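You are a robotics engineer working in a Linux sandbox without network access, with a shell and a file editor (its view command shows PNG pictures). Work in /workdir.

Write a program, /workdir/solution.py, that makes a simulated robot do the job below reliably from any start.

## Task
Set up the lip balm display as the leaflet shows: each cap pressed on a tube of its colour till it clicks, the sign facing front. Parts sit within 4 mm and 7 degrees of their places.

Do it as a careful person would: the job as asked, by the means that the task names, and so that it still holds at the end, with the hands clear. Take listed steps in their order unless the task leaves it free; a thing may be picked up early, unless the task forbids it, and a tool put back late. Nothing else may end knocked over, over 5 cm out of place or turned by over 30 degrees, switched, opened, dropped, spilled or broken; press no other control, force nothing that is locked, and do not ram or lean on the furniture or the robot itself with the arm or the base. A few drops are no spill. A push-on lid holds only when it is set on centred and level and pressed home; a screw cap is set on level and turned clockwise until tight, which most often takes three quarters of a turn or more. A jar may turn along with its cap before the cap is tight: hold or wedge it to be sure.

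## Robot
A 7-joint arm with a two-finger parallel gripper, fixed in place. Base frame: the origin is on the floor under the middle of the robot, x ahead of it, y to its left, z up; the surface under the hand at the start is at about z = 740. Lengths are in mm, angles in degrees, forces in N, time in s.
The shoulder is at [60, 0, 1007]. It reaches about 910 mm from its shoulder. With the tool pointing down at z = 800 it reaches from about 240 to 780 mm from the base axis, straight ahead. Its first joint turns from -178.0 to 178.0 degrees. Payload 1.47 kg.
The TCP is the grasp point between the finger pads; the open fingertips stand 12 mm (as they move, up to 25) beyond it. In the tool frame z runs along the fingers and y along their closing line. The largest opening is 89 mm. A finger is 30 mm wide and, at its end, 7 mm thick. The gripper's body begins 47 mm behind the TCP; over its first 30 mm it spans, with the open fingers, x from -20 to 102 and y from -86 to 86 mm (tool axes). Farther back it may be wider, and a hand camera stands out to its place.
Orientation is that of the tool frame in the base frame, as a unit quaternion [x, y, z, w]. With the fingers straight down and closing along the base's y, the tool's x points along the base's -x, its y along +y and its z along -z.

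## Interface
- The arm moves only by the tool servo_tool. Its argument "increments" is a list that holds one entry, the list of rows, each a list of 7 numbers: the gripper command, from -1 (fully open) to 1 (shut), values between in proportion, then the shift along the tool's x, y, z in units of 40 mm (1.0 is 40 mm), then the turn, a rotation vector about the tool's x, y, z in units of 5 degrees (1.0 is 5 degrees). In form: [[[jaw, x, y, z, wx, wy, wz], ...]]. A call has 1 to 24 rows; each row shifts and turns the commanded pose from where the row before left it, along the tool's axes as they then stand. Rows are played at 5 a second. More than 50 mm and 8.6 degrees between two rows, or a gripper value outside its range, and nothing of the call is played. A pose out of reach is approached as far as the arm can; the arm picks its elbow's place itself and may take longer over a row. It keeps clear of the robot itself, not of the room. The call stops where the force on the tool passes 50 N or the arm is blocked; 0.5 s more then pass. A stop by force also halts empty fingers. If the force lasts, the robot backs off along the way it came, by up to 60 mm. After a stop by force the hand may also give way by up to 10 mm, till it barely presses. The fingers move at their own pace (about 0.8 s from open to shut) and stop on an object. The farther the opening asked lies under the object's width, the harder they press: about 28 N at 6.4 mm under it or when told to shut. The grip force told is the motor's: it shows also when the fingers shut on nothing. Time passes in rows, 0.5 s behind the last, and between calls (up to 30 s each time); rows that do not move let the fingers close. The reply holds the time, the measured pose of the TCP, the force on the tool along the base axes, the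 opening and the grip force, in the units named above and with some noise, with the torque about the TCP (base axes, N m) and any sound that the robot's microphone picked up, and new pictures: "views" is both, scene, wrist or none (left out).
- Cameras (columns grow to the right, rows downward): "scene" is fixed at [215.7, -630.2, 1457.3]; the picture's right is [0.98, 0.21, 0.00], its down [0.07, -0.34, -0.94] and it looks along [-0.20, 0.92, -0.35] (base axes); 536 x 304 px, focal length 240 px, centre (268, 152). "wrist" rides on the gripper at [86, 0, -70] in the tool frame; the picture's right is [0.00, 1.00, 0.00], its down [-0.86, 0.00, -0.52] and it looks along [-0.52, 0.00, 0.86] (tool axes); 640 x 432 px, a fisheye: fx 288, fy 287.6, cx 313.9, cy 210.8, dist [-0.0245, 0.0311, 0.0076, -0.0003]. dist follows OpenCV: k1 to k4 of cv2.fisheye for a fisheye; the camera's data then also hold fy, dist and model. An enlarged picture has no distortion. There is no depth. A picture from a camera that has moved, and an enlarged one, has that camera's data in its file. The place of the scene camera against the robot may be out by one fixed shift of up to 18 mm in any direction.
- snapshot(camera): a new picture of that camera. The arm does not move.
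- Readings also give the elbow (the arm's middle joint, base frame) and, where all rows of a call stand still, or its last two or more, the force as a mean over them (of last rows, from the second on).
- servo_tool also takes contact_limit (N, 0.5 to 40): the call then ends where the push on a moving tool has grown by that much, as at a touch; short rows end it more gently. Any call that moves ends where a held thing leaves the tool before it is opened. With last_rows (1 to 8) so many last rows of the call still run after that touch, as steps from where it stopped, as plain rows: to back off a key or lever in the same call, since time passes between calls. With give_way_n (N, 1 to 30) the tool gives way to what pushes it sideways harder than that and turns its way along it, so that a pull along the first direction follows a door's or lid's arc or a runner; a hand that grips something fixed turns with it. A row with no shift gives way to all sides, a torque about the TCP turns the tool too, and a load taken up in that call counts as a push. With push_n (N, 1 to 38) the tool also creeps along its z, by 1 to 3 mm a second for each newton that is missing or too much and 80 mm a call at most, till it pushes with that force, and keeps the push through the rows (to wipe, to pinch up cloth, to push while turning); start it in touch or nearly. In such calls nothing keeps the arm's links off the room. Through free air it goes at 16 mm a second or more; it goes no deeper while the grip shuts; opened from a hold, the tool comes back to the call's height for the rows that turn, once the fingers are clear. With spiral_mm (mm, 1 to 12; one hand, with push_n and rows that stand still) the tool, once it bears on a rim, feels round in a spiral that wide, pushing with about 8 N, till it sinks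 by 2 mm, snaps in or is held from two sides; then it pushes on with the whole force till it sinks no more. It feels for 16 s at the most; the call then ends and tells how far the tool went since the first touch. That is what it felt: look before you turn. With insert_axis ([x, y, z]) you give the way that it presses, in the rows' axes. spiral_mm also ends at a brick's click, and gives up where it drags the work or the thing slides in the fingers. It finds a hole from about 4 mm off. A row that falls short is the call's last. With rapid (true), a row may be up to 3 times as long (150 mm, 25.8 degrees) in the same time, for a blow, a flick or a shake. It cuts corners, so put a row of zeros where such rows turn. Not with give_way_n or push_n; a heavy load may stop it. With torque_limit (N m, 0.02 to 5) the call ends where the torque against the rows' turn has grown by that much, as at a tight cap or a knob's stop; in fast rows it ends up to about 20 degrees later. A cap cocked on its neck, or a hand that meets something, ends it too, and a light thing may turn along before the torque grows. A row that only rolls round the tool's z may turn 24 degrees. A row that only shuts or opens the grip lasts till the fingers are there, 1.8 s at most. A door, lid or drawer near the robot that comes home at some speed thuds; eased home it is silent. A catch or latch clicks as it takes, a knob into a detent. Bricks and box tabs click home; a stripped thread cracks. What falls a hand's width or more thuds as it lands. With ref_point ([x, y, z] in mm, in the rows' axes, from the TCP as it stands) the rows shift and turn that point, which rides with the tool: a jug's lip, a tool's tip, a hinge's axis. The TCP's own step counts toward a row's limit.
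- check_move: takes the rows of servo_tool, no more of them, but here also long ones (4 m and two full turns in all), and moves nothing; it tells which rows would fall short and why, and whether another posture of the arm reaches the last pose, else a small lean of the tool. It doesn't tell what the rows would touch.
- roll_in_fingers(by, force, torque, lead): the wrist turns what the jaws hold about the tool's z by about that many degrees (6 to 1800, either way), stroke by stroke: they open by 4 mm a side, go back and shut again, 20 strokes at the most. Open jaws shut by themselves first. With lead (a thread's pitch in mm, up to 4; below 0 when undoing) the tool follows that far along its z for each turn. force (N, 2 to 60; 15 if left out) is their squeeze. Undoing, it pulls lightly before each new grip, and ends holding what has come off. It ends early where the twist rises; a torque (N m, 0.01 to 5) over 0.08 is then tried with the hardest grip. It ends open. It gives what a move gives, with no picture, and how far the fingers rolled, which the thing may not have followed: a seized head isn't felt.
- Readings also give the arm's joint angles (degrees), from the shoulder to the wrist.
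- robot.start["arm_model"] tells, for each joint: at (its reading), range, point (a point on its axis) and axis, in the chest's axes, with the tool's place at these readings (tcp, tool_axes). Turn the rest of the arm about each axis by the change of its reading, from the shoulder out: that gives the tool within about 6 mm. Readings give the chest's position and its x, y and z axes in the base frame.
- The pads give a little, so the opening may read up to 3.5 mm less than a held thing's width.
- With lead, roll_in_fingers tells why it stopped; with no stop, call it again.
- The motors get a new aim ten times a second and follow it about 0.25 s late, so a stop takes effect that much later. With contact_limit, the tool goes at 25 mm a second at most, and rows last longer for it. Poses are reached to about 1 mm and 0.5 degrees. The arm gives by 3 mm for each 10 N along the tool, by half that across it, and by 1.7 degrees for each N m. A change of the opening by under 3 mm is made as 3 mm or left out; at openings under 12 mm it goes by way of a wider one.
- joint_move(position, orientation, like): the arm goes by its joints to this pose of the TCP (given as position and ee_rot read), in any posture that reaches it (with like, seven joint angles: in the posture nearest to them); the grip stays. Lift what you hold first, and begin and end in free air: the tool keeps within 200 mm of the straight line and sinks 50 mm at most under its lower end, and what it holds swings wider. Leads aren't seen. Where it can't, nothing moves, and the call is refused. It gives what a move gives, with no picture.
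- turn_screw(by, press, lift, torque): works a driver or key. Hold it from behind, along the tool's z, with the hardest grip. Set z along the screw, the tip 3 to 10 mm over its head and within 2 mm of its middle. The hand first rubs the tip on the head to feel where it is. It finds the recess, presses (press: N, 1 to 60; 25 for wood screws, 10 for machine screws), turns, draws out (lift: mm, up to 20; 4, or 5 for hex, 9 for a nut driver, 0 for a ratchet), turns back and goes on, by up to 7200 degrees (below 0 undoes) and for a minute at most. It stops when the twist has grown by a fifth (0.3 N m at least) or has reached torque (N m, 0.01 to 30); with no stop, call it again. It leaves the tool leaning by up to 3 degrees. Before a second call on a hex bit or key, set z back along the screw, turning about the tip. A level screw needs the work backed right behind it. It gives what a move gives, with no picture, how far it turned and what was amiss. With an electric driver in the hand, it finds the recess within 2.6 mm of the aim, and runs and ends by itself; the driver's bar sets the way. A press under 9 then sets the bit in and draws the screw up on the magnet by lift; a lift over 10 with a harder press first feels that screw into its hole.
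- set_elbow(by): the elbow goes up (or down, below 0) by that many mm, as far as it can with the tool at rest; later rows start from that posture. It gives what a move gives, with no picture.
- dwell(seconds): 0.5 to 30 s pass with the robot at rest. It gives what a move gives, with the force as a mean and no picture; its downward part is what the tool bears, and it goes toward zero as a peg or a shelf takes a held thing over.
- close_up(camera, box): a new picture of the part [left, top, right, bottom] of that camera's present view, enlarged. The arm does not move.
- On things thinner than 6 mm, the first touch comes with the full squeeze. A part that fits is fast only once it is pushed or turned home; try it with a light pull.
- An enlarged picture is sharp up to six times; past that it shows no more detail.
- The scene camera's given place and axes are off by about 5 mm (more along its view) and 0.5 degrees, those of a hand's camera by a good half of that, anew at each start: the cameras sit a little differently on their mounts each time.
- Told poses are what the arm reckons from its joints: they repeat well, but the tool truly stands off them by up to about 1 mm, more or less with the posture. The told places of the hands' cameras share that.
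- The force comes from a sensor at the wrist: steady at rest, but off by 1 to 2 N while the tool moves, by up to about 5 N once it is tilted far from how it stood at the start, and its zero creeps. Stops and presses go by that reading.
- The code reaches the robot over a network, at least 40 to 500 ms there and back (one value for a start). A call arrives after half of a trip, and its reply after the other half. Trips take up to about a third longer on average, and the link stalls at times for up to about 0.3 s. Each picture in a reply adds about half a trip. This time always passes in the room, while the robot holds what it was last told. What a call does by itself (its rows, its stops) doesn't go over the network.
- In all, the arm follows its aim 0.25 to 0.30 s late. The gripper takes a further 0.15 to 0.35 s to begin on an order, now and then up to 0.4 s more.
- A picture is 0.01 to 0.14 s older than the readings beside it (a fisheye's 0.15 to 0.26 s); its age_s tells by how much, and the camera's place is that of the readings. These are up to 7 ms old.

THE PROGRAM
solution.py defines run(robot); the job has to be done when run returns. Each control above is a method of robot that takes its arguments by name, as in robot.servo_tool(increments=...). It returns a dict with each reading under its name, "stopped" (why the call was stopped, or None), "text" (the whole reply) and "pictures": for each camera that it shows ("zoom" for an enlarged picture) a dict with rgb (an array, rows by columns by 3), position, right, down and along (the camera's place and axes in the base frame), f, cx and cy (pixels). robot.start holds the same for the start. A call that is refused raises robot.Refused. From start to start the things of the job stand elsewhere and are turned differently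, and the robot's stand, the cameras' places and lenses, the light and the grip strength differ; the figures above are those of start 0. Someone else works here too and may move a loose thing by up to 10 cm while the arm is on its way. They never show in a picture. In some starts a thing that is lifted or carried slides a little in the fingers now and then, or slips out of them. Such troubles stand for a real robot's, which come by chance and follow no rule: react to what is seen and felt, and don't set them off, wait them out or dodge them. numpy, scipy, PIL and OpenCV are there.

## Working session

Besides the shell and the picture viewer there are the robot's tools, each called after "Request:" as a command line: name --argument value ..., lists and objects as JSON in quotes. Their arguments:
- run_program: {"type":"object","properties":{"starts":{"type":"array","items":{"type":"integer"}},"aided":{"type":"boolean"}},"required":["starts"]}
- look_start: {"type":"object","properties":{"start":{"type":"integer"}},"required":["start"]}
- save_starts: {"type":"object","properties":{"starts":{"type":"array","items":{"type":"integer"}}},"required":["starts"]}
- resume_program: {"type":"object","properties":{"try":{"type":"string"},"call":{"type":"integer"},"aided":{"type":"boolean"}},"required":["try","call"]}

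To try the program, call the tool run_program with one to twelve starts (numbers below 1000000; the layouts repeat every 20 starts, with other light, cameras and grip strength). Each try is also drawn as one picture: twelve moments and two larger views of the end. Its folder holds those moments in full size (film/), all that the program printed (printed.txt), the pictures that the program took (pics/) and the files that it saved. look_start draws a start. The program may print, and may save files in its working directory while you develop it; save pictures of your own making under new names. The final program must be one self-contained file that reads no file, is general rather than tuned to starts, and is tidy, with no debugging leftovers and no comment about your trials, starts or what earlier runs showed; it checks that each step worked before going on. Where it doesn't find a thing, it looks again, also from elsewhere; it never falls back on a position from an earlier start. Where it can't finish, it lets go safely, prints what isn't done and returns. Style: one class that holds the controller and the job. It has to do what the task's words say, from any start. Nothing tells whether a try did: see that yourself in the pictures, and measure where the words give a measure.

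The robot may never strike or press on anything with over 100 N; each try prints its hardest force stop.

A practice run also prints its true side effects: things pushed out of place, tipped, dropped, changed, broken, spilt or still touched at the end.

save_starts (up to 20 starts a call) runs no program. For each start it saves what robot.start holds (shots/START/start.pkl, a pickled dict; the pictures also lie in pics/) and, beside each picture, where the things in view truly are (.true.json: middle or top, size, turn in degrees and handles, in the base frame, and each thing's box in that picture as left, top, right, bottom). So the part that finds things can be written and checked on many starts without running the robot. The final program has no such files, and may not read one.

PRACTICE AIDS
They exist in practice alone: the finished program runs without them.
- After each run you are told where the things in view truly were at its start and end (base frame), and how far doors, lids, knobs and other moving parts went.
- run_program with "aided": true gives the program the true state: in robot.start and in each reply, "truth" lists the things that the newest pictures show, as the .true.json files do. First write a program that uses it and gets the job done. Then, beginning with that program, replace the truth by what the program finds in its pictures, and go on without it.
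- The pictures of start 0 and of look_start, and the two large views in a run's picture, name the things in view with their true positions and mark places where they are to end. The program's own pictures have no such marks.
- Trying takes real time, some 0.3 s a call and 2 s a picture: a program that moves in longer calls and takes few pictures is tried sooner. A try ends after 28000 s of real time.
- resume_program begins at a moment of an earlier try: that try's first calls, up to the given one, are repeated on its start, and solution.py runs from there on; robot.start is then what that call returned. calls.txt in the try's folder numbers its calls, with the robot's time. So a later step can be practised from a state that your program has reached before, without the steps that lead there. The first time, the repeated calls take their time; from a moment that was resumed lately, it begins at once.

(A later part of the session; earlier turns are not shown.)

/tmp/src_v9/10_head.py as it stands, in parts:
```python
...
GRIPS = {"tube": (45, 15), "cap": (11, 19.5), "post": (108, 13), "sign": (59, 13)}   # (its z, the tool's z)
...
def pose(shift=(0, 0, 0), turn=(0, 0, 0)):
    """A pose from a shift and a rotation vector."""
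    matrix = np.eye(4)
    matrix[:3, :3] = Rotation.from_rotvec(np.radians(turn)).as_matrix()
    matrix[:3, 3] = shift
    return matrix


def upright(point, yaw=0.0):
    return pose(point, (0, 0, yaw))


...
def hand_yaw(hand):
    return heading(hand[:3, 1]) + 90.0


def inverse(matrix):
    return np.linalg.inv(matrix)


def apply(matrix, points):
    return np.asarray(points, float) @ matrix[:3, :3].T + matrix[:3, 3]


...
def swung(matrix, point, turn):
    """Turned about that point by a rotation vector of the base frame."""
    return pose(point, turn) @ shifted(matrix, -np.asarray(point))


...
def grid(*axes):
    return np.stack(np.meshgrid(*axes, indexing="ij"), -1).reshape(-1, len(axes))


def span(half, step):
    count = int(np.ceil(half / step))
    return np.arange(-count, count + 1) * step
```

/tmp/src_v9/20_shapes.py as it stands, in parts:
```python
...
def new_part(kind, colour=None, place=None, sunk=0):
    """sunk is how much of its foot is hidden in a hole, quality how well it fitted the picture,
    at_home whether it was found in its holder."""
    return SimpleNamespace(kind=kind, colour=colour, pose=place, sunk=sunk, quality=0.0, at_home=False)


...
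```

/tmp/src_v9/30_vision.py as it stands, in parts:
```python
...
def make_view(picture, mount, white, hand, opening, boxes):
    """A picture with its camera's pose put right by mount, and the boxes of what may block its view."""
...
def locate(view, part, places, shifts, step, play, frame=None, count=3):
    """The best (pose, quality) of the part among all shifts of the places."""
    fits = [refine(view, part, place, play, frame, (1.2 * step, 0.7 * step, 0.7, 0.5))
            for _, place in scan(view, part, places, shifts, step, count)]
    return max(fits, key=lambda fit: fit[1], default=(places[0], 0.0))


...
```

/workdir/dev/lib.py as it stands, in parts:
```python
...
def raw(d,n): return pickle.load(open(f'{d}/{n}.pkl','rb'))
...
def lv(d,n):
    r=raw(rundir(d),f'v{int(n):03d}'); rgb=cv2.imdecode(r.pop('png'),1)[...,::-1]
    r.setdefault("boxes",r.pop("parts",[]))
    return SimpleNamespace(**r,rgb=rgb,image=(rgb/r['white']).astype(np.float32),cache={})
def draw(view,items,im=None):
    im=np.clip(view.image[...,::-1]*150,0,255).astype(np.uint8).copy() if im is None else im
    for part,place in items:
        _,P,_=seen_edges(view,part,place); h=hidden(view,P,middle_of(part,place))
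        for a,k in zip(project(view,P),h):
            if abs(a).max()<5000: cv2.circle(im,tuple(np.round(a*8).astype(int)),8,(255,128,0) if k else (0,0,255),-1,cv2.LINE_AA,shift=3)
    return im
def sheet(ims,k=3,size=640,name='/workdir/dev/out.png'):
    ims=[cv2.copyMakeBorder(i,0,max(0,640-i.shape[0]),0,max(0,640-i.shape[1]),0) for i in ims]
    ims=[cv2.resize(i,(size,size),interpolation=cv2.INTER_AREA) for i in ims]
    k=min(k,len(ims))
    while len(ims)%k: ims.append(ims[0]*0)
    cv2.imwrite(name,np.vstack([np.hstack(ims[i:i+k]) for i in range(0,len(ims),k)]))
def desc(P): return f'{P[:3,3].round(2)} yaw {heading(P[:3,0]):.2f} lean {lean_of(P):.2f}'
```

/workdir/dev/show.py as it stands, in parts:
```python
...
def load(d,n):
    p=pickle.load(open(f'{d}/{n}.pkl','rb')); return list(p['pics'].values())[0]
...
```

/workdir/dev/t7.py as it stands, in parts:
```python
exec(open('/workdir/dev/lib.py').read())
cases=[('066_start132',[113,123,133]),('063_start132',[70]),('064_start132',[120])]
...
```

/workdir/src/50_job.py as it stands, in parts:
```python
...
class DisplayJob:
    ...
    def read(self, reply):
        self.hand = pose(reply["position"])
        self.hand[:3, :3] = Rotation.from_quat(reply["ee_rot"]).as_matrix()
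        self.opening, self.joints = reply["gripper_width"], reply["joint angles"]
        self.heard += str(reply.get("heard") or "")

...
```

```bash
cd /workdir && cat dev/lib.py; cat > dev/t8.py <<'F'
exec(open('/workdir/dev/lib.py').read())
import json
R='runs/075_start148'; old=lv(R,71); d=raw(R,'v071')
pic=json.load(open('runs/074_start148/pics/240_zoom.json')); pic['rgb']=cv2.imread('runs/074_start148/pics/240_zoom.png')[...,::-1].copy()
hand=pose([376.1,255.4,849.8]); hand[:3,:3]=Rotation.from_quat([0.988,-0.153,-0.002,-0.001]).as_matrix()
mount=pose([-1.84,2.31,0.06],[0.02,0.11,-0.2])
v=make_view(pic,mount,d['white'],hand,15.3,old.boxes)
tube=new_part('tube','rose')
for x in (-1,-0.5,0,0.5):
    hold=inverse(hand)@upright(apply(hand,(x,0,59.7)),147)
    place=hand@hold; frame=upright(apply(hand,(0,0,GRIPS['tube'][1])),hand_yaw(hand))
    for drops, play in ((np.arange(0, 12, 0.7), 1.0), (np.zeros(1), 0.1)):
        shifts = grid(span(6, 0.5), span(1.4, 0.7), -drops) @ frame[:3, :3].T
        found, quality = locate(v, tube, [place], shifts, 0.7, (1, 0.5, play, 0.3, 0.3, 0.4), frame, 1)
        print(x,play,(inverse(hand)@found)[:3,3].round(2),round(quality,2))
F
python dev/t8.py
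```

```text
import pickle,glob,time,sys,os
for f in sorted(glob.glob('/workdir/src/*.py')): exec(compile(open(f).read(),f,'exec'))
np.set_printoptions(precision=2,suppress=True,linewidth=200)
def Part(kind,colour=None,pose=None,sunk=0): return SimpleNamespace(kind=kind,colour=colour,pose=pose,sunk=sunk)
def raw(d,n): return pickle.load(open(f'{d}/{n}.pkl','rb'))
def getview(d,n,mount=np.eye(4),white=None):
    r=raw(d,n); pic=list(r['pics'].values())[0]; H=pose(r['p']); H[:3,:3]=r['R']
    if white is None: white=table_colour(pic['rgb'])
    return make_view(pic,mount,white,H,r['o']['gripper_width'],[])
def rundir(s): return s if '/' in str(s) else sorted(glob.glob(f'/workdir/runs/*_start{s}'))[-1]
def lv(d,n):
    r=raw(rundir(d),f'v{int(n):03d}'); rgb=cv2.imdecode(r.pop('png'),1)[...,::-1]
    r.setdefault("boxes",r.pop("parts",[]))
    return SimpleNamespace(**r,rgb=rgb,image=(rgb/r['white']).astype(np.float32),cache={})
def draw(view,items,im=None):
    im=np.clip(view.image[...,::-1]*150,0,255).astype(np.uint8).copy() if im is None else im
    for part,place in items:
        _,P,_=seen_edges(view,part,place); h=hidden(view,P,middle_of(part,place))
        for a,k in zip(project(view,P),h):
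            if abs(a).max()<5000: cv2.circle(im,tuple(np.round(a*8).astype(int)),8,(255,128,0) if k else (0,0,255),-1,cv2.LINE_AA,shift=3)
    return im
def sheet(ims,k=3,size=640,name='/workdir/dev/out.png'):
    ims=[cv2.copyMakeBorder(i,0,max(0,640-i.shape[0]),0,max(0,640-i.shape[1]),0) for i in ims]
    ims=[cv2.resize(i,(size,size),interpolation=cv2.INTER_AREA) for i in ims]
    k=min(k,len(ims))
    while len(ims)%k: ims.append(ims[0]*0)
    cv2.imwrite(name,np.vstack([np.hstack(ims[i:i+k]) for i in range(0,len(ims),k)]))
def desc(P): return f'{P[:3,3].round(2)} yaw {heading(P[:3,0]):.2f} lean {lean_of(P):.2f}'
-1 1.0 [-0.35 -0.86 59.71] 0.96
-1 0.1 [-0.33 -0.86 59.68] 0.96
-0.5 1.0 [-0.36 -0.86 59.71] 0.96
-0.5 0.1 [-0.33 -0.86 59.69] 0.96
0 1.0 [-0.36 -0.86 59.71] 0.96
0 0.1 [-0.34 -0.86 59.69] 0.96
0.5 1.0 [-0.36 -0.86 59.71] 0.96
0.5 0.1 [-0.34 -0.86 59.69] 0.96
```

```bash
cd /workdir && cat > solution.py <<'F'
def run(robot):
    s = robot.start
    print(s["text"][:900])
F
```

```text
(no output)
```

Request:
resume_program --try "074_start148" --call 203

```text
start 148: the program ran to its end; ended at 473 s after 0 calls; force stops 0; side effects: balm tube is still touched; picture: runs/079_start148/film.png
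truly, at the start (base frame, mm): display stand middle [420.0, 242.0, 766.0], turned -108.0 degrees; mint lip balm middle [307.0, 390.0, 776.0], turned -79.0 degrees; rose lip balm middle [247.0, 358.0, 776.0], turned -54.0 degrees; honey lip balm middle [279.0, 452.0, 776.0], turned -29.0 degrees; mint lip balm middle [290.0, 343.0, 776.0], turned -4.0 degrees; rose lip balm middle [323.0, 438.0, 776.0], turned 21.0 degrees; honey lip balm middle [263.0, 405.0, 776.0], turned 46.0 degrees; sign post middle [620.0, 205.0, 806.0], turned -46.0 degrees; sign post middle [661.0, 162.0, 806.0], turned -136.0 degrees; display sign middle [667.0, 209.0, 781.0], turned -46.0 degrees; balm cap middle [477.0, 82.0, 757.0], turned 138.0 degrees; balm cap middle [578.0, 126.0, 757.0], turned 138.0 degrees; balm cap middle [544.0, 89.0, 757.0], turned 138.0 degrees; balm cap middle [544.0, 157.0, 757.0], turned 138.0 degrees; balm cap middle [510.0, 120.0, 757.0], turned 138.0 degrees; balm cap middle [511.0, 52.0, 757.0], turned 138.0 degrees
truly, at the end (base frame, mm): display stand middle [420.0, 242.0, 766.0], turned -108.0 degrees; mint lip balm middle [391.0, 299.0, 781.0], turned -162.0 degrees; rose lip balm middle [422.0, 241.0, 803.0], turned -57.0 degrees; honey lip balm middle [279.0, 452.0, 776.0], turned -29.0 degrees; mint lip balm middle [436.0, 284.0, 803.0], turned 53.0 degrees; rose lip balm middle [377.0, 255.0, 781.0], turned -12.0 degrees; honey lip balm middle [408.0, 198.0, 803.0], turned 119.0 degrees; sign post middle [620.0, 205.0, 806.0], turned -46.0 degrees; sign post middle [661.0, 162.0, 806.0], turned -136.0 degrees; display sign middle [667.0, 209.0, 781.0], turned -46.0 degrees; balm cap middle [436.0, 284.0, 830.0], turned 173.0 degrees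; balm cap middle [422.0, 241.0, 830.0], turned -176.0 degrees; balm cap middle [408.0, 198.0, 830.0], turned -168.0 degrees; pouring block middle [285.0, 398.0, 750.0], turned -19.0 degrees; cap board middle [527.0, 104.0, 746.0], turned -42.0 degrees; sign holder middle [652.0, 195.0, 749.0], turned -46.0 degrees
time_s: 472.7
position: [377.4, 255.1, 809.6]
ee_rot: [0.988, -0.153, -0.002, -0.001]
wrist_force: [0.1, -0.2, 0.8]
moment: [0.0, 0.06, 0.01]
gripper_width: 15.3
grip_force: 27.7
joint angles: [24.0, 4.3, 14.6, 141.4, -1.5, 34.4, 57.4]
elbow: [121.0, 42.1, 1295.0]
joints allow a turn about the tool's z of: [120.0, -230.0]
chest position: [0.0, 0.0, 1007.1]
chest axes: [[1.0, 0.0, 0.0], [0.0, 1.0, 0.0], [0.0, 0.0, 1.0]]
stopped in row 23: the force on the tool changed by as much as was asked; the commanded pose now lies on the row's line, as far along as the tool got
```

```bash
cd /workdir && cat src/20_shapes.py | sed -n 1,238p
```

```text
# ---------------------------------------------------------------- shapes of the parts

def new_part(kind, colour=None, place=None, sunk=0):
    """sunk is how much of its foot is hidden in a hole, quality how well it fitted the picture,
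    at_home whether it was found in its holder."""
    return SimpleNamespace(kind=kind, colour=colour, pose=place, sunk=sunk, quality=0.0, at_home=False)


def ring(centre, radius, count):
    """Points, tangents and outward normals of a level circle."""
    out = np.array([along(a) for a in np.arange(count) * 360.0 / count])
    return np.asarray(centre) + radius * out, np.cross(UP, out), out


def segment(a, b, count):
    a, b = np.asarray(a, float), np.asarray(b, float)
    return a + np.outer((np.arange(count) + 0.5) / count, b - a), np.tile(unit(b - a), (count, 1))


def polyline(corners, spacing):
    return [segment(a, b, max(3, int(np.linalg.norm(np.subtract(a, b)) / spacing)))
            for a, b in zip(corners, corners[1:])]


def rectangle(x, y, wide, deep, z, spacing):
    return polyline(np.array([(-1, -1, 0), (1, -1, 0), (1, 1, 0), (-1, 1, 0), (-1, -1, 0)]) * (wide, deep, 0) + (x, y, z), spacing)


def round_edges(rings, sides, eye):
    """Visible edges of a turned part; rings are (radius, z, faces), faces being 'side',
    'top' (all round, seen from above), 'foot' (from below) or 'far' (the half turned away)."""
    edges = []
    for radius, z, faces in rings:
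        points, tangents, out = ring((0, 0, z), radius, 36)
        near = ((eye - points) * out).sum(1) > 0
        seen = (("side" in faces) & near | ("far" in faces and eye[2] > z) & ~near
                | ("top" in faces and eye[2] > z) | ("foot" in faces and eye[2] < z))
        edges.append((points[seen], tangents[seen]))
    distance = np.hypot(*eye[:2])
    for radius, low, high, count in sides:
        if distance > radius and distance > 0.1 * abs(eye[2]):
            for side in (-1, 1):
                foot = radius * along(heading(eye) + side * np.degrees(np.arccos(radius / distance)))
                edges.append(segment(foot + low * UP, foot + high * UP, count))
    return edges


def box_edges(low, high, eye, counts):
    """Visible edges of a box, with counts points on those along x, y and z."""
    limits, edges = np.array([low, high], float), []
    for axis in range(3):
        others = [(axis + 1) % 3, (axis + 2) % 3]
        for sides in ((0, 0), (0, 1), (1, 0), (1, 1)):
            ends = limits.copy()
            ends[:, others] = limits[sides, others]
            if ((eye - ends[0])[others] * (2 * np.array(sides) - 1) > 0).any():
                edges.append(segment(ends[0], ends[1], counts[axis]))
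    return edges


def stand_edges(eye):
    edges = [ring((x, y, z), TUBE_HOLE, 20)[:2] for x in COLUMNS.values() for y, z in ROWS.values()]
    (wide, deep, top), low = np.array(SIZE["stand"]) / (2, 2, 1), ROWS["front"][1]
    for side in (-1, 1):
        edges += rectangle(side * POST_X, POST_Y, POST_HOLE, POST_HOLE, top, 2.4)
        if side * eye[0] < wide:
            edges += polyline([(side * wide, STEP_Y, top), (side * wide, deep, top)], 5)
            edges += polyline([(side * wide, -deep, low), (side * wide, -45, low)], 5)
    if eye[1] < deep:
        edges += polyline([(-wide, deep, top), (wide, deep, top)], 5)
    if eye[1] > -deep:
        edges += polyline([(-wide, -deep, low), (wide, -deep, low)], 5)
    return edges


def post_edges(eye):
    half, top, lip, back = 6.82, SIZE["post"][2] - 0.2, 2.2, 1.0
    edges = [(points, tangents) for points, tangents in box_edges((-half, -half, 0), (half, half, top), eye, (10, 10, 14))
             if points[0, 2] < top or eye[2] <= top]
    if eye[2] > top:
        corners = [(back, lip), (half, lip), (half, half), (-half, half)]
        corners += [(x, -y) for x, y in corners[::-1]] + corners[:1]
        edges += polyline([(x, y, top) for x, y in corners], 1.3)
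    if eye[0] > half:
        edges += [segment((half, y, top - SLOT_DEPTH), (half, y, top), 8) for y in (-lip, lip)]
    return edges


def outline(kind, eye):
    """Points and tangents of the edges that show from eye, all in the part's frame."""
    wide, deep, top = np.array(SIZE[kind]) / (2, 2, 1)
    if kind == "tube":
        edges = round_edges([(7.4, 0.3, "side foot"), (wide, 8.5, "side"), (6.75, SHOULDER_OF_TUBE, "side"),
                             (6.0, top, "top")], [(wide, 9, 47, 14), (6.75, 52, 61, 5)], eye)
    elif kind == "cap":
        edges = round_edges([(wide, 0, "side foot"), (wide - 0.1, top - 0.7, "far" if eye[2] > top else "side")],
                            [(wide, 1, top - 2, 8)], eye)
    elif kind == "post":
        edges = post_edges(eye)
    elif kind == "sign":
        counts = (24, 5, 14) if abs(eye[1]) > 30 else (14, 5, 14) if abs(eye[0]) > 2 * wide else (12, 14, 5)
        edges = box_edges((-wide, -deep, 0), (wide, deep, top), eye, counts)
    elif kind == "stand":
        edges = stand_edges(eye)
    elif kind == "empty rack":
        edges = [edge for shape in ((0, 0, wide, deep), RACK_SLOT, RACK_HOLE, (-RACK_HOLE[0], *RACK_HOLE[1:]))
                 for edge in rectangle(*shape, top, 5)]
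    else:
        edges = box_edges((-wide, -deep, 0), (wide, deep, top), eye, (16, 12, 2))
    return np.vstack([e[0] for e in edges]), np.vstack([e[1] for e in edges])


def skin(kind, colour, eye):
    """The colour of the part's faces that show from eye, and points on them, in its frame."""
    wide, deep, top = np.array(SIZE[kind]) / (2, 2, 1)
    if kind == "stand":
        columns = [-82, -58, -22, 22, 58, 82]
        return "brown", np.vstack([grid(columns, [-12, 25, 63], [top]), grid(columns, [-58], [ROWS["front"][1]])])
    if kind in (*HOLDER_COLOURS, "empty rack"):
        return colour, grid(np.linspace(8 - wide, wide - 8, 7), np.linspace(6 - deep, deep - 6, 3), [top])
    if kind == "sign":
        end_on = abs(eye[0]) > 2 * wide
        if abs(eye[1]) > (12 if end_on else 30):
            return "green" if eye[1] < 0 else "wood", grid(span(55, 22), [np.sign(eye[1]) * deep * end_on], [20, 40, 62])
        return "wood", grid([np.sign(eye[0]) * wide], [0], range(5, 70, 10)) if end_on else grid(span(55, 11), [0], [top])
    flank = np.array([0.85 * wide * along(heading(eye) + a) for a in (-50, -15, 15, 50)])
    if kind == "post":
        return "wood", np.vstack([flank + z * UP for z in (30, 50, 70, 90, 110)])
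    faces = [ring((0, 0, top), 0.55 * wide, 8)[0]] if eye[2] > top else []
    if np.hypot(*eye[:2]) > 0.35 * abs(eye[2] - top) or not faces:
        faces += [flank + z * UP for z in ((24, 34, 44) if kind == "tube" else (4, 9, 14))]
    return colour, np.vstack(faces)


def fingertip(opening):
    return FINGERTIP - 13.0 * (opening / FULL_OPENING) ** 3


def finger_boxes(opening):
    """The boxes (low, high) of the fingers and their links in the tool frame."""
    half, reach, boxes = opening / 2, fingertip(opening), []
    for x, inner, outer, near, far in ((15.5, 0.0, 7.5, -45, 0), (11, 7, 14, -50, -18), (18, 0, 28, -72, -40)):
        boxes += [((-x, half + inner, reach + near), (x, half + outer, reach + far)),
                  ((-x, -half - outer, reach + near), (x, -half - inner, reach + far))]
    return boxes + [((-40, -56, -150), (40, 56, -47))]


def box_of(part, place=None):
    """The part's box: (pose, low, high)."""
    wide, deep, top = np.array(SIZE[part.kind]) / (2, 2, 1)
    return part.pose if place is None else place, np.array([-wide, -deep, 0]), np.array([wide, deep, top])


def corners_of(box):
    return apply(box[0], grid(*zip(box[1], box[2])))


def distance(points, box):
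    local = apply(inverse(box[0]), points)
    return np.linalg.norm(local - np.clip(local, box[1], box[2]), axis=-1)


def behind(points, boxes, eye):
    """Which points the boxes hide from the eye."""
    blocked = np.zeros(len(points), bool)
    for place, low, high in boxes:
        start = apply(inverse(place), eye)
        rays = (apply(inverse(place), points) - start)[:, None]
        crossings = (np.array([low, high]) - start) / np.where(abs(rays) < 1e-9, 1e-9, rays)
        enters, leaves = crossings.min(1).max(1), crossings.max(1).min(1)
        blocked |= (enters < leaves) & (enters < 0.97) & (leaves > 0)
    return blocked


def levels_at(points, boxes):
    """How high over the table these upright boxes reach at the points, or right beside them."""
    flat = points * (1, 1, 0) + (TABLE + 1) * UP
    return np.max([(distance(flat, box) < 5) * box[2][2] for box in boxes], 0)


def middle_of(part, place=None):
    return apply(part.pose if place is None else place, (0, 0, SIZE[part.kind][2] / 2))


def standing(part):
    return lean_of(part.pose) < 20


def lying(part):
    return 20 <= lean_of(part.pose) < 160


def laid(kind, slope=0.0):
    """From a level frame on the ground under a lying part's middle, x along the part, to the part's frame."""
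    wide, _, top = SIZE[kind]
    height = (wide * np.cos(np.radians(slope)) + top * abs(np.sin(np.radians(slope)))) / 2
    return pose((0, 0, height), (0, 90 - slope, 0)) @ pose((0, 0, -top / 2))


def end_for_end(part):
    return part.pose @ pose((0, 0, SIZE[part.kind][2]), (0, 180, 0) if part.kind == "sign" else (180, 0, 0))


def on_edge(roll):
    """From a level frame under the standing sign to its own frame, with the sign rolled in its plane."""
    wide, _, top = SIZE["sign"]
    return pose((0, 0, abs(along(roll)) @ (top, wide, 0) / 2), (0, roll, 0)) @ pose((0, 0, -top / 2))


def foot_of(part, place=None):
    """The point under the part's middle, level with its lowest corner."""
    return np.array([*middle_of(part, place)[:2], corners_of(box_of(part, place))[:, 2].min()])


def grounded(sign, place):
    """That pose of the sign, set on the table if it is within a few mm of it, and flat if nearly so."""
    if foot_of(sign, place)[2] > TABLE + 5:
        return place
    place = flattened(sign, place) if abs(place[2, 1]) > 0.998 else place
    return raised(place, TABLE - foot_of(sign, place)[2])


def flattened(sign, place):
    """That pose of the sign, turned level about its middle."""
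    normal = place[:3, 1] * np.sign(place[2, 1])
    return swung(place, middle_of(sign, place), np.degrees(np.arccos(min(normal[2], 1))) * unit(np.cross(normal, UP)))


def axis_of(part, place=None):
    """Points along the part's axis, from its foot to its top."""
    return apply(part.pose if place is None else place, grid([0], [0], np.linspace(0, SIZE[part.kind][2], 12)))


def ground_under(part):
    """The point under the part's middle, at the level on which it rests."""
    sunk = SIZE[part.kind][0] / 2 * np.sin(np.radians(lean_of(part.pose))) * lying(part)
    return np.array([*middle_of(part)[:2], axis_of(part)[:, 2].min() - sunk])
```

```bash
cd /workdir && cat src/40_plan.py
```

```text
# ---------------------------------------------------------------- reach, clearance and grips

def azimuth(place):
    return heading(place[:3, 3] - SHOULDER)


def wrist_roll(hand):
    return wrap(azimuth(hand) - hand_yaw(hand))


def stretch(hand):
    """The distance from shoulder to wrist that this pose asks for."""
    x, y, z = (hand[:3, 3] - SHOULDER) @ hand[:3, :3]
    return np.hypot(z - WRIST_BEHIND, np.hypot(x, y) - WRIST_ASIDE)


def wrist_bend(hand):
    """How far the hand points under the forearm's line, as a sine; the wrist flips where this turns negative."""
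    wrist = apply(hand, (0, 0, -WRIST_BEHIND)) - SHOULDER
    out, up = np.hypot(*wrist[:2]) - WRIST_ASIDE, wrist[2]
    reach = np.hypot(out, up)
    fold = np.arccos(np.clip((FOREARM ** 2 + reach ** 2 - UPPER_ARM ** 2) / (2 * FOREARM * reach), -1, 1))
    slope = np.arctan2(up, out) - fold - np.radians(FOREARM_DROOP)
    return hand[:3, 2] @ (np.sin(slope) * along(heading(wrist)) - np.cos(slope) * UP)


def flipped(hand):
    return wrist_bend(hand) < -0.2


def arm_pose(model, joints):
    """The hand's pose at these joint angles."""
    hand = pose(model["tcp"])
    hand[:3, :3] = np.transpose(model["tool_axes"])
    for joint, at, axis, point in reversed(list(zip(joints, model["at"], model["axis"], model["point"]))):
        hand = pose(point, (joint - at) * np.array(axis)) @ shifted(hand, -np.array(point))
    return raised(hand, SHOULDER[2])


def within_reach(hand):
    for _ in range(5):
        hand = shifted(hand, (np.clip(stretch(hand), ARM_FOLDED, ARM_LENGTH) - stretch(hand)) * along(azimuth(hand)))
    return hand


@lru_cache
def hand_points(opening=OPEN):
    """Points all through the tapering fingers and between them, the gripper's body, the camera's bracket and the wrist."""
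    fingers = [(x, side * (opening / 2 + share * np.interp(up, (0, 18, 34, 40), (7.5, 14, 17, 28))), fingertip(opening) - up)
               for x, side, share, up in grid(span(FINGER_HALF, FINGER_HALF / 2), (-1, 0, 1), (0, 0.5, 1), range(0, 73, 4))]
    body = [grid(np.linspace(back, 104, 12), np.linspace(-66, 66, 12), depths)
            for back, depths in ((-22, (-47, -62)), (-48, (-77, -100, -130, -160)))]
    return np.vstack([fingers, *body, grid(span(55, 11), span(55, 11), range(-310, -160, 30))])


def lowest(hand):
    return apply(hand, hand_points())[:, 2].min()


def strain(hand, boxes, opening=OPEN, may_flip=False):
    """How awkward a pose of the hand is among these obstacles; infinite if it can't be taken."""
    length, bend = stretch(hand), wrist_bend(hand)
    if not ARM_FOLDED < length < ARM_LENGTH or flipped(hand) and not may_flip or abs(wrist_roll(hand)) > WRIST_ROLL:
        return np.inf
    points = apply(hand, hand_points(opening))
    if points[:, 2].min() < TABLE + 1:
        return np.inf
    clear = min([distance(points, box).min() for box in boxes if distance(hand[:3, 3], box) < 210 + 130 * may_flip], default=99)
    if clear < 1:
        return np.inf
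    return ((wrist_roll(hand) / 130) ** 2 + (max(14 - clear, 0) / 4) ** 2 + (180 - lean_of(hand)) / 20
            + max(length + 12 - ARM_LENGTH, 0) / 8 + max(ARM_FOLDED + 60 - length, 0) / 30 + 15 * max(0.15 - bend, 0))


def headroom(points, box, margin):
    """How far the points must rise to pass over the box with that margin."""
    heights = corners_of(box)[:, 2]
    near = distance(points * (1, 1, 0) + heights.mean() * UP, box) < margin
    return heights.max() + margin - points[near, 2].min(initial=np.inf)


def make_grip(part, hand, hold, cost=0.0):
    """hold is the part's pose in the tool frame, cost how awkward the grip is in itself."""
    endwise = min(abs(hold[1, 2]), 1.0) * lying(part)
    width = endwise * SIZE[part.kind][2] + np.sqrt(1 - endwise ** 2) * WIDTHS[part.kind]
    opening = max(width + 8, OPEN + 13 * (part.kind == "sign"))
    return SimpleNamespace(hand=hand, hold=hold, cost=cost, width=width, opening=opening, may_flip=astray(part))


def low_grip(part, point, yaw, pitch, width=0.0, cost=0.0):
    """The grip with the fingertips just over that point."""
    tips = point + (2.5 + FINGER_HALF * abs(np.sin(np.radians(pitch)))) * UP
    hand = hand_pose(tips, yaw, pitch) @ pose((0, 0, -fingertip(width)))
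    return make_grip(part, hand, inverse(hand) @ part.pose, cost)


def lying_grips(part):
    """Grips that can stand the part up, and others, by its flanks or its ends, that can only move it."""
    axis, (wide, _, length) = heading(part.pose[:3, 2]), SIZE[part.kind]

    def under(at):
        return apply(part.pose, (0, 0, at)) - wide / 2 * UP
    ways = [low_grip(part, under(at), axis + turn, pitch) for turn, pitch, at in RIGHTING_GRIPS[part.kind]]
    for yaw in (axis, axis + 180):
        for at in np.linspace(5, length - 5, 2 + int(length / 30)):
            ways += [low_grip(part, under(at) + ahead * along(yaw), yaw, pitch, cost=1)
                     for pitch, ahead in ((0, 0), (0, -11), (0, 11), (20, 10), (40, 12))]
        if length < FULL_OPENING - 8 and abs(lean_of(part.pose) - 90) < 8:
            for turn, aside, lift in grid(range(15, 180, 15) if part.kind == "cap" else (75, 90, 105), (0, -9, 9, -12, 12), (0, 6.5)):
                ways.append(low_grip(part, under(length / 2) + aside * along(yaw + turn) + lift * UP, yaw + turn, 0, length,
                                     2 + abs(aside) / 6 + lift + 8 * (turn != 90)))
    return ways


def stray_sign_grips(sign):
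    """Grips by the sign's faces, over any of its edges, and by its long edges, to stand it on a short one."""
    (wide, deep, top), ways = SIZE["sign"], []
    for roll, yaw, pitch, aside in grid(range(0, 360, 90), (0, 180), (0, -25, 25, -32, 32), span(0.3, 0.15)):
        length, height = (top, wide) if roll % 180 else (wide, top)
        grip = hand_pose((aside * length, 0, height - 21), yaw, pitch) @ pose((0, 0, -FINGERTIP))
        ways.append((inverse(on_edge(roll)) @ grip, 5 * abs(aside)))
    for face, yaw, pitch, aside in grid((90, -90), (0, 180), (-12, -25), span(45, 15)):
        tips = (aside, 0, 0.7 - deep / 2 - FINGER_HALF * np.sin(np.radians(pitch)))
        grip = hand_pose(tips, yaw, pitch) @ pose((0, 0, -fingertip(top)))
        ways.append((pose((0, 0, top / 2), (face, 0, 0)) @ grip, 6 + abs(aside) / 20))
    body = hand_points()[hand_points()[:, 2] < -40]
    return [make_grip(sign, hand, inverse(grip), cost) for grip, cost in ways
            if (hand := sign.pose @ grip)[2, 2] < -0.3 and abs(hand[2, 1]) < 0.75
            and distance(apply(hand, body), box_of(sign)).min() > 6]


def astray(part):
    """Whether it is the sign, and not found upright in the rack."""
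    return part.kind == "sign" and not (part.at_home and standing(part) and abs(part.pose[2, 0]) < 0.06)


def sides_to_read(sign):
    """The headings from which the sign is best seen: its printed side, unless that looks down."""
    front = -sign.pose[:3, 1]
    return range(0, 360, 120) if abs(front[2]) > 0.85 else [heading(front if front[2] > -0.3 else -front)]


def edgewise(part, grip):
    return part.kind == "sign" and abs(grip.hold[1, 2]) > 0.5


def grips(part):
    """The ways to take the part."""
    if astray(part):
        return stray_sign_grips(part)
    if lying(part):
        return lying_grips(part)
    (height, depth), is_sign, is_cap = GRIPS[part.kind], part.kind == "sign", part.kind == "cap"
    place = upright(part.pose[:3, 3] if standing(part) else ground_under(part), heading(part.pose[:3, 0]))
    if part.kind == "tube":
        place = part.pose
    yaws, upper_end = np.arange(0, 360, TURNS[part.kind]), apply(place, (0, 0, SIZE[part.kind][2] - 18))
    ways = [low_grip(part, upper_end + 8 * along(yaw), yaw, -10) for yaw in yaws + heading(place[:3, 0]) if not standing(part)]
    for yaw, pitch, aside, lean, higher in grid(yaws, (0, 12, 24), ASIDES[part.kind], span(3.5 * is_sign, 3.5),
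                                                (0, 4.5) if is_cap else [0]):
        back = FINGER_HALF * np.tan(np.radians(pitch)) * is_cap
        grip = hand_pose((0, 0, height + higher), yaw, pitch) @ pose((aside, 0, -depth - back))
        hand = place @ pose(turn=(lean, 0, 0)) @ grip
        hold = inverse(grip) if standing(part) else inverse(hand) @ part.pose
        ways.append(make_grip(part, hand, hold, (aside / (90 if is_sign else 3.6)) ** 2 + 2 * higher))
    return ways


def all_turns(kind, place):
    """The poses that count as this place."""
    return [place @ upright((0, 0, 0), a) for a in (range(0, 360, 15) if kind in ("tube", "cap") else [0])]


def slot_places(rack, rolls):
    """The sign's poses in the rack's slot, rolled in its plane by these angles."""
    return [rack @ upright((*RACK_SLOT[:2], RESTS["sign"][1]), yaw) @ on_edge(roll) for yaw in (0, 180) for roll in rolls]


def by_top_corner(hold):
    """Whether the fingers hold the sign over a short edge, next to its top."""
    return abs(hold[2, 0]) > 0.99 and inverse(hold)[2, 3] > SIZE["sign"][2] - 20


def rolling_path(hold, place):
    """The hand's poses that roll the sign, held by a top corner, over the opposite one till it stands at
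    that place; on the way it turns by a right angle in the fingers, and creeps deeper into them."""
    side, turn = np.sign(inverse(hold)[0, 3]), np.cross(UP, hold[:3, 2])
    return [place @ swung(pose(), (-side * SIZE["sign"][0] / 2, 0, 0), (0, side * (angle - 90) / 2, 0))
            @ pose((-side * angle / 10, 0, 0)) @ inverse(swung(hold, (0, 0, FINGERTIP - 10), angle * turn))
            for angle in np.linspace(0, 90, 37)]


def righted_places(part, hold, spot):
    """The poses in which the part, held so, can be left to stand at this spot of the table. To keep the hand
    off the table, some are left tilted and tip the rest of the way: a lying cap onto its foot, a part
    that was on its head onto its side."""
    pitch = np.degrees(np.arctan2(hold[0, 2], -hold[2, 2]))
    if part.kind == "cap" and -30 < pitch < 82 or 160 < pitch < 175:
        pitch = np.clip(pitch, -12, 64)
    if abs(hold[1, 2]) > 0.2 or abs(pitch) > 70:
        return []
    places = [hand_pose((0, 0, 0), yaw, pitch) @ hold for yaw in azimuth(pose(spot)) + span(120, 20)]
    rims = np.vstack([ring((0, 0, z), SIZE[part.kind][0] / 2, 12)[0] for z in (0, SIZE[part.kind][2])])
    return [shifted(place, spot - (*middle_of(part, place)[:2], apply(place, rims)[:, 2].min())) for place in places]


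def moved_places(part, hold, spot):
    """The poses at this spot of the table in which the part rests as it did; if lying, across the arm's reach."""
    rest = inverse(upright(ground_under(part), heading(part.pose[:3, 2 * lying(part)]))) @ part.pose
    turns = (-110, -90, -70, 70, 90, 110) if lying(part) else range(0, 360, 45)
    return [upright(spot, azimuth(pose(spot)) + turn) @ rest for turn in turns]
```

```bash
cd /workdir && sed -n 278,298p src/50_job.py; cat > dev/t8.py <<'F'
exec(open('/workdir/dev/lib.py').read())
import json
R='runs/075_start148'; old=lv(R,71); d=raw(R,'v071')
rng=np.random.default_rng(0)
for n,p,q in ((240,[376.1,255.4,849.8],[0.988,-0.153,-0.002,-0.001]),(305,[379.3,253.7,835.4],[0.988,-0.151,-0.002,0.0]),(377,[373.1,256.6,860.4],[0.989,-0.148,-0.001,-0.003])):
    pic=json.load(open(f'runs/074_start148/pics/{n}_zoom.json')); pic['rgb']=cv2.imread(f'runs/074_start148/pics/{n}_zoom.png')[...,::-1].copy()
    hand=pose(p); hand[:3,:3]=Rotation.from_quat(q).as_matrix()
    for k in range(6):
        mount=pose(np.array([-1.84,2.31,0.06])+rng.normal(0,.3,3),np.array([0.02,0.11,-0.2])+rng.normal(0,.05,3))
        v=make_view(pic,mount,d['white'],hand,15.3,old.boxes)
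        tube=new_part('tube','rose'); stand=new_part('stand',None,upright((420,242.4,740),-107.5))
        hold=inverse(hand)@upright(apply(hand,(rng.normal(-.5,.4),0,59.7)),rng.uniform(0,360))
        place=hand@hold; frame=upright(apply(hand,(0,0,GRIPS['tube'][1])),hand_yaw(hand)); o=[]
        for drops, play in ((np.arange(0, 12, 0.7), 1.0), (np.zeros(1), 0.1)):
            shifts = grid(span(6, 0.5), span(1.4, 0.7), -drops) @ frame[:3, :3].T
            found, quality = locate(v, tube, [place], shifts, 0.7, (1, 0.5, play, 0.3, 0.3, 0.4), frame, 1)
            o+=[(inverse(hand)@found)[:3,3].round(2),round(quality,2)]
        P,qq=locate(v,stand,[stand.pose],grid(span(4,1),span(4,1),[0]),1,(2,2,.01,.01,.01,.3),count=1)
        print(n,*o,desc(P),round(qq,2))
F
python dev/t8.py
```

```text
        raise RuntimeError("the stand is not in sight")

    def calibrate_camera(self):
        middle, views = self.stand.pose[:3, 3] + 20 * UP, []
        for roll, distance, pitch in ((-120, 270, 0), (-40, 230, 0), (40, 250, 25), (120, 230, 0)):
            self.travel(self.viewpoint(middle, azimuth(self.stand.pose) - roll, distance, pitch))
            views.append(self.close_up(middle, 115))
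        result = calibrate(views, self.stand)
        if result is None:
            raise RuntimeError("the views of the stand don't agree")
        self.mount, self.stand.pose = result

    def seated(self, step):
        return new_part(step.kind, step.colour, self.stand.pose @ step.seat, SINKS[step.kind] * (step.kind != "cap"))

    def missing(self, sort):
        """Whether fewer such parts are known than are still needed."""
        return sum(alike(part, sort) for part in self.loose) < sum(alike(step, sort) and not step.done for step in self.steps)

    def recognise(self, view, sort, spot, radius, step, others, yaws=None, fallen=False):
        """The part of that sort which fits best within radius of the spot, clear of the others. It may rest
240 [-0.49 -0.87 60.  ] 0.96 [-0.29 -0.87 59.7 ] 0.94 [420.4  242.77 740.  ] yaw -107.48 lean 0.00 0.96
240 [ 0.1  -1.35 59.7 ] 0.95 [ 0.12 -1.35 59.68] 0.94 [420.95 243.16 740.  ] yaw -107.46 lean 0.00 0.96
240 [-0.25 -1.04 59.96] 0.95 [-0.08 -1.03 59.7 ] 0.95 [420.65 242.79 740.  ] yaw -107.53 lean 0.00 0.98
240 [-0.43 -0.62 59.49] 0.94 [-0.54 -0.62 59.67] 0.96 [420.1  242.48 740.  ] yaw -107.52 lean 0.00 0.94
240 [-0.37 -0.97 59.49] 0.94 [-0.51 -0.96 59.69] 0.93 [420.28 242.89 740.  ] yaw -107.48 lean 0.00 0.96
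240 [-0.81 -1.19 59.8 ] 0.96 [-0.75 -1.2  59.7 ] 0.95 [420.08 243.21 740.  ] yaw -107.45 lean 0.00 0.96
305 [-2.05  0.01 61.41] 0.72 [-0.59  0.12 59.69] 0.83 [419.18 241.34 740.  ] yaw -107.24 lean 0.00 0.91
305 [-0.89 -0.33 60.35] 0.77 [-0.39 -0.32 59.69] 0.77 [419.66 241.64 740.  ] yaw -107.20 lean 0.00 0.81
305 [-0.15 -0.2  60.38] 0.79 [ 0.48 -0.24 59.7 ] 0.82 [420.36 241.63 740.  ] yaw -107.07 lean 0.00 0.98
305 [-0.73 -0.2  60.83] 0.82 [ 0.25 -0.2  59.69] 0.81 [419.96 241.59 740.  ] yaw -107.22 lean 0.00 1.0
305 [-1.24 -0.68 61.31] 0.73 [ 0.14 -0.63 59.69] 0.83 [420.08 241.81 740.  ] yaw -107.24 lean 0.00 0.96
305 [-0.35 -0.77 59.68] 0.78 [-0.35 -0.77 59.69] 0.78 [419.81 242.11 740.  ] yaw -107.15 lean 0.00 0.96
377 [ 3.06 -0.07 71.21] 0.7 [ 0.13 -0.17 59.71] 0.53 [419.77 241.77 740.  ] yaw -107.26 lean 0.00 0.88
377 [ 3.87 -0.84 71.13] 0.8 [ 0.62 -0.33 59.71] 0.49 [420.47 241.88 740.  ] yaw -107.21 lean 0.00 0.98
377 [ 3.4  -0.69 70.8 ] 0.79 [-0.15 -0.13 59.7 ] 0.51 [419.62 241.8  740.  ] yaw -107.22 lean 0.00 0.98
377 [ 3.22 -0.3  70.57] 0.76 [-0.42 -0.05 59.71] 0.51 [419.33 241.92 740.  ] yaw -107.19 lean 0.00 0.95
377 [ 3.68 -0.94 71.15] 0.81 [ 0.47 -0.43 59.71] 0.47 [420.3  241.87 740.  ] yaw -107.26 lean 0.00 0.95
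377 [ 2.43 -0.2  71.52] 0.72 [-0.11  0.2  59.71] 0.52 [419.6  241.43 740.  ] yaw -107.28 lean 0.00 0.86
```

```bash
cd /workdir && for n in 240 305 377 440; do cat runs/074_start148/pics/${n}_zoom.json; echo; done; cat > dev/t8.py <<'F'
exec(open('/workdir/dev/lib.py').read())
import json
R='runs/075_start148'; old=lv(R,71); d=raw(R,'v071')
rng=np.random.default_rng(0); ims=[]
eye=inverse(old.hand)@old.told
for n in (240,305,377,440):
    pic=json.load(open(f'runs/074_start148/pics/{n}_zoom.json')); pic['rgb']=cv2.imread(f'runs/074_start148/pics/{n}_zoom.png')[...,::-1].copy()
    mount=pose([-1.84,2.31,0.06],[0.02,0.11,-0.2])
    v=make_view(pic,mount,d['white'],np.eye(4),15.3,old.boxes); hand=v.told@inverse(eye)
    v=make_view(pic,mount,d['white'],hand,15.3,old.boxes[:-1])
    tube=new_part('tube','rose'); stand=new_part('stand',None,upright((420,242.4,740),-107.5))
    hold=inverse(hand)@upright(apply(hand,(-.4,0,59.7)),0)
    place=hand@hold; frame=upright(apply(hand,(0,0,GRIPS['tube'][1])),hand_yaw(hand)); o=[]
    for drops, play in ((np.arange(0, 25, 0.7), 1.0),(np.arange(0, 12, 0.7), 1.0), (np.zeros(1), 0.1)):
        shifts = grid(span(6, 0.5), span(1.4, 0.7), -drops) @ frame[:3, :3].T
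        found, quality = locate(v, tube, [place], shifts, 0.7, (1, 0.5, play, 0.3, 0.3, 0.4), frame, 1)
        o+=[(inverse(hand)@found)[:3,3].round(2),round(quality,2)]
        if len(o)==2: ims.append(draw(v,[(tube,found)]))
    P,qq=locate(v,stand,[stand.pose],grid(span(8,1),span(8,1),[0]),1,(2,2,.01,.01,.01,.3),count=1)
    print(n,hand[:3,3],*o,desc(P),round(qq,2))
sheet(ims,4,380)
F
python dev/t8.py
```

```text
{"position": [459.0, 230.0, 919.8], "right": [-0.3012, -0.9536, -0.0019], "down": [-0.8135, 0.256, 0.5222], "along": [-0.4975, 0.1588, -0.8528], "f": 835.7, "cx": 314.2, "cy": 199.2, "age_s": 0.185}
{"position": [462.3, 227.7, 919.9], "right": [-0.2994, -0.9541, -0.002], "down": [-0.8152, 0.2548, 0.5202], "along": [-0.4958, 0.1573, -0.8541], "f": 857.8, "cx": 319.4, "cy": 181.1, "age_s": 0.192}
{"position": [456.3, 230.9, 930.8], "right": [-0.2943, -0.9556, -0.0075], "down": [-0.8169, 0.2476, 0.5209], "along": [-0.496, 0.1595, -0.8536], "f": 948.7, "cx": 308.0, "cy": 252.2, "age_s": 0.184}
{"position": [463.1, 227.0, 932.8], "right": [-0.2943, -0.9558, -0.0042], "down": [-0.8102, 0.2471, 0.5315], "along": [-0.5069, 0.1599, -0.8471], "f": 990.7, "cx": 321.6, "cy": 236.4, "age_s": 0.178}
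240 [376.87 256.74 849.83] [-0.55  0.69 59.84] 0.93 [-0.55  0.69 59.84] 0.93 [-0.45  0.69 59.69] 0.94 [420.36 242.7  740.  ] yaw -107.49 lean 0.00 0.93
305 [380.29 254.24 849.72] [-0.75  0.54 74.3 ] 0.81 [ 2.61  0.64 71.19] 0.85 [-0.17  0.54 59.7 ] 0.48 [420.02 241.74 740.  ] yaw -107.19 lean 0.00 0.93
377 [374.2  257.4  860.71] [-0.7   0.89 74.52] 0.81 [ 2.87  0.34 71.29] 0.81 [-0.31  0.84 59.71] 0.52 [419.91 241.96 740.  ] yaw -107.19 lean 0.00 0.97
440 [380.1  253.52 863.78] [-3.72  0.96 78.62] 0.7 [-6.59  1.07 70.26] 0.56 [-5.12  1.09 59.78] 0.6 [419.92 241.94 740.  ] yaw -107.19 lean 0.00 1.0
```

View /workdir/dev/out.png

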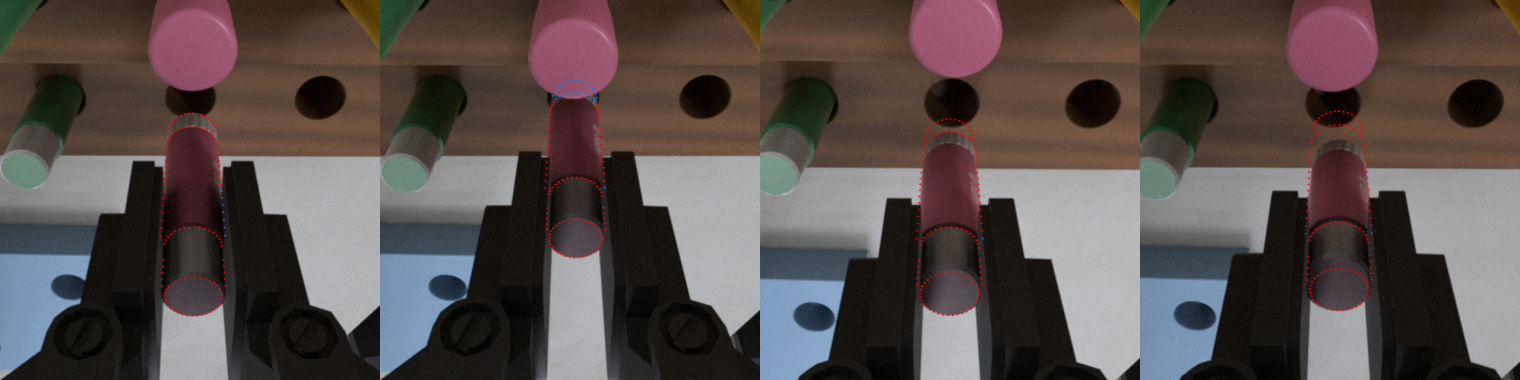

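```bash
cd /workdir && cat > dev/t8.py <<'F'
exec(open('/workdir/dev/lib.py').read())
import json
R='runs/075_start148'; old=lv(R,71); d=raw(R,'v071')
rng=np.random.default_rng(0); ims=[]
eye=inverse(old.hand)@old.told
for n in (240,305,377,440):
    pic=json.load(open(f'runs/074_start148/pics/{n}_zoom.json')); pic['rgb']=cv2.imread(f'runs/074_start148/pics/{n}_zoom.png')[...,::-1].copy()
    mount=pose([-1.84,2.31,0.06],[0.02,0.11,-0.2])
    v=make_view(pic,mount,d['white'],np.eye(4),15.3,old.boxes); hand=v.told@inverse(eye)
    v=make_view(pic,mount,d['white'],hand,15.3,old.boxes[:-1])
    tube=new_part('tube','rose'); stand=new_part('stand',None,upright((420,242.4,740),-107.5))
    hold=inverse(hand)@upright(apply(hand,(-.4,0,59.7)),0)
    place=hand@hold; frame=upright(apply(hand,(0,0,GRIPS['tube'][1])),hand_yaw(hand)); o=[]
    for sw in span(12,3):
        t=time.time()
        shifts = grid(span(6, 0.7), span(1.4, 0.7), -np.arange(0, 22, 0.7)) @ frame[:3, :3].T
        found, quality = locate(v, tube, [swung(place,frame[:3,3],sw*frame[:3,1])], shifts, 0.7, (1, 0.5, 1, 0.3, 2, 0.4), frame, 1)
        h=inverse(hand)@found
        print(n,sw,h[:3,3].round(2),'tilt',round(np.degrees(np.arcsin(h[0,2])),1),round(quality,2),round(time.time()-t,2)); o.append((quality,found))
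    ims.append(draw(v,[(tube,max(o,key=lambda a:a[0])[1])]))
sheet(ims,4,380)
F
python dev/t8.py; grep -h "  hold \[" runs/0[3-7]*/log.txt | python -c "
import sys,re
n=0
for l in sys.stdin:
    a=[float(x) for x in re.findall(r'-?[0-9]+\.?[0-9]*(?:e-?[0-9]+)?',l.split('hold')[1])]
    n+=1
    if len(a)>=6 and abs(a[5]-a[2])>1.5: print(l.strip()[:130])
print(n)" | tail -40
```

```text
240 -12 [ 1.57  0.51 68.48] tilt -11.5 0.81 0.17
240 -9 [ 2.49  0.74 65.93] tilt -9.4 0.76 0.07
240 -6 [ 5.06  0.55 59.58] tilt -6.3 0.75 0.07
240 -3 [-2.72  0.79 64.12] tilt -2.4 0.82 0.08
240 0 [-0.51  0.69 59.69] tilt -0.2 0.93 0.08
240 3 [-7.31  0.62 62.42] tilt 2.9 0.78 0.08
240 6 [-5.16  0.76 58.78] tilt 5.4 0.76 0.08
240 9 [-11.78   0.6   61.21] tilt 8.4 0.78 0.08
240 12 [-13.94   0.56  59.85] tilt 11.5 0.77 0.08
305 -12 [ 3.93  0.6  81.42] tilt -10.3 0.86 0.14
305 -9 [ 3.41  0.57 80.64] tilt -9.0 0.83 0.07
305 -6 [ 2.79  0.63 81.02] tilt -8.7 0.85 0.06
305 -3 [-2.83  0.49 75.57] tilt 0.8 0.72 0.07
305 0 [-2.85  0.48 75.2 ] tilt 1.1 0.79 0.07
305 3 [-2.13  0.44 73.29] tilt 2.0 0.92 0.07
305 6 [-0.53  0.45 68.97] tilt 5.1 0.86 0.07
305 9 [-2.97  0.46 68.14] tilt 8.0 0.86 0.08
305 12 [-12.22   0.95  72.95] tilt 11.3 0.81 0.07
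377 -12 [15.38  1.41 68.98] tilt -12.6 0.61 0.15
377 -9 [ 0.82  1.03 68.72] tilt -10.2 0.52 0.08
377 -6 [ 0.84  1.06 78.2 ] tilt -6.6 0.77 0.07
377 -3 [-2.09  1.08 77.88] tilt -2.9 0.83 0.07
377 0 [-0.75  0.91 74.73] tilt -0.7 0.81 0.07
377 3 [-5.98  1.12 75.8 ] tilt 3.9 0.75 0.08
377 6 [-4.    1.06 71.83] tilt 5.2 0.93 0.08
377 9 [-8.28  0.94 72.64] tilt 8.6 0.72 0.07
377 12 [-5.28  1.01 67.16] tilt 11.0 0.78 0.07
440 -12 [11.16  0.23 73.93] tilt -13.3 0.75 0.13
440 -9 [ 3.73  0.84 78.72] tilt -9.8 0.8 0.07
440 -6 [ 4.86  0.27 76.18] tilt -7.9 0.75 0.07
440 -3 [-2.3   0.99 80.13] tilt -3.9 0.7 0.07
440 0 [-4.4   1.01 78.79] tilt -0.7 0.72 0.08
440 3 [-7.65  1.2  79.41] tilt 1.8 0.81 0.08
440 6 [-11.47   1.34  81.11] tilt 5.5 0.75 0.08
440 9 [-7.34  1.13 73.04] tilt 7.7 0.74 0.08
440 12 [-10.82   1.35  72.94] tilt 11.0 0.87 0.08
[ 610.0]        hold [ 0.09 -0.   71.8 ] -> [-0.88 -0.33 77.69] turn [ 0.2   0.18 -0.81]
[ 748.3]        hold [20.14 -0.   71.74] -> [20.45  0.34 74.56] turn [ 0.08  0.21 -0.27]
[ 317.2]        hold [-4.66 -0.   36.67] -> [-8.51 -0.87 39.92] turn [0.04 0.1  0.02]
[ 836.9]        hold [ 7.36 -0.   70.6 ] -> [ 8.68 -1.78 80.12] turn [ 0.09  0.01 -0.47]
[ 549.5]        hold [  0.08  -0.   120.3 ] -> [  1.25   0.83 122.69] turn [0.03 0.16 0.02]
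[ 679.0]        hold [-0.35 -0.   72.3 ] -> [-0.58  0.1  74.58] turn [-0.11 -0.21  0.26]
[ 621.8]        hold [-0.08 -0.   72.  ] -> [-2.18 -0.32 74.87] turn [ 0.03 -0.12 -0.11]
[ 545.9]        hold [ -0.18  -0.   120.5 ] -> [ -0.38   0.79 123.86] turn [-0.14  0.07  0.03]
[2002.8]        hold [-11.74   0.18  71.05] -> [-13.22   0.7   78.5 ] turn [ 0.15  0.26 -0.05]
[1058.2]        hold [-0.08 -0.   71.4 ] -> [-0.3   0.61 78.29] turn [ 0.17  0.21 -0.31]
[ 781.0]        hold [  0.5  -0.  121.4] -> [  0.39   0.26 126.53] turn [ 0.03  0.24 -0.  ]
[ 582.2]        hold [ 0.38 -0.   71.9 ] -> [ 2.87  0.74 80.46] turn [-0.08  0.   -0.15]
[1112.3]        hold [  0.09  -0.   120.6 ] -> [ -0.43   0.54 122.61] turn [ 0.12  0.08 -0.02]
[ 849.3]          hold [53.99  0.28 69.73] -> [44.65  2.07 77.13] turn [-0.87 -2.67  0.07]
710
```

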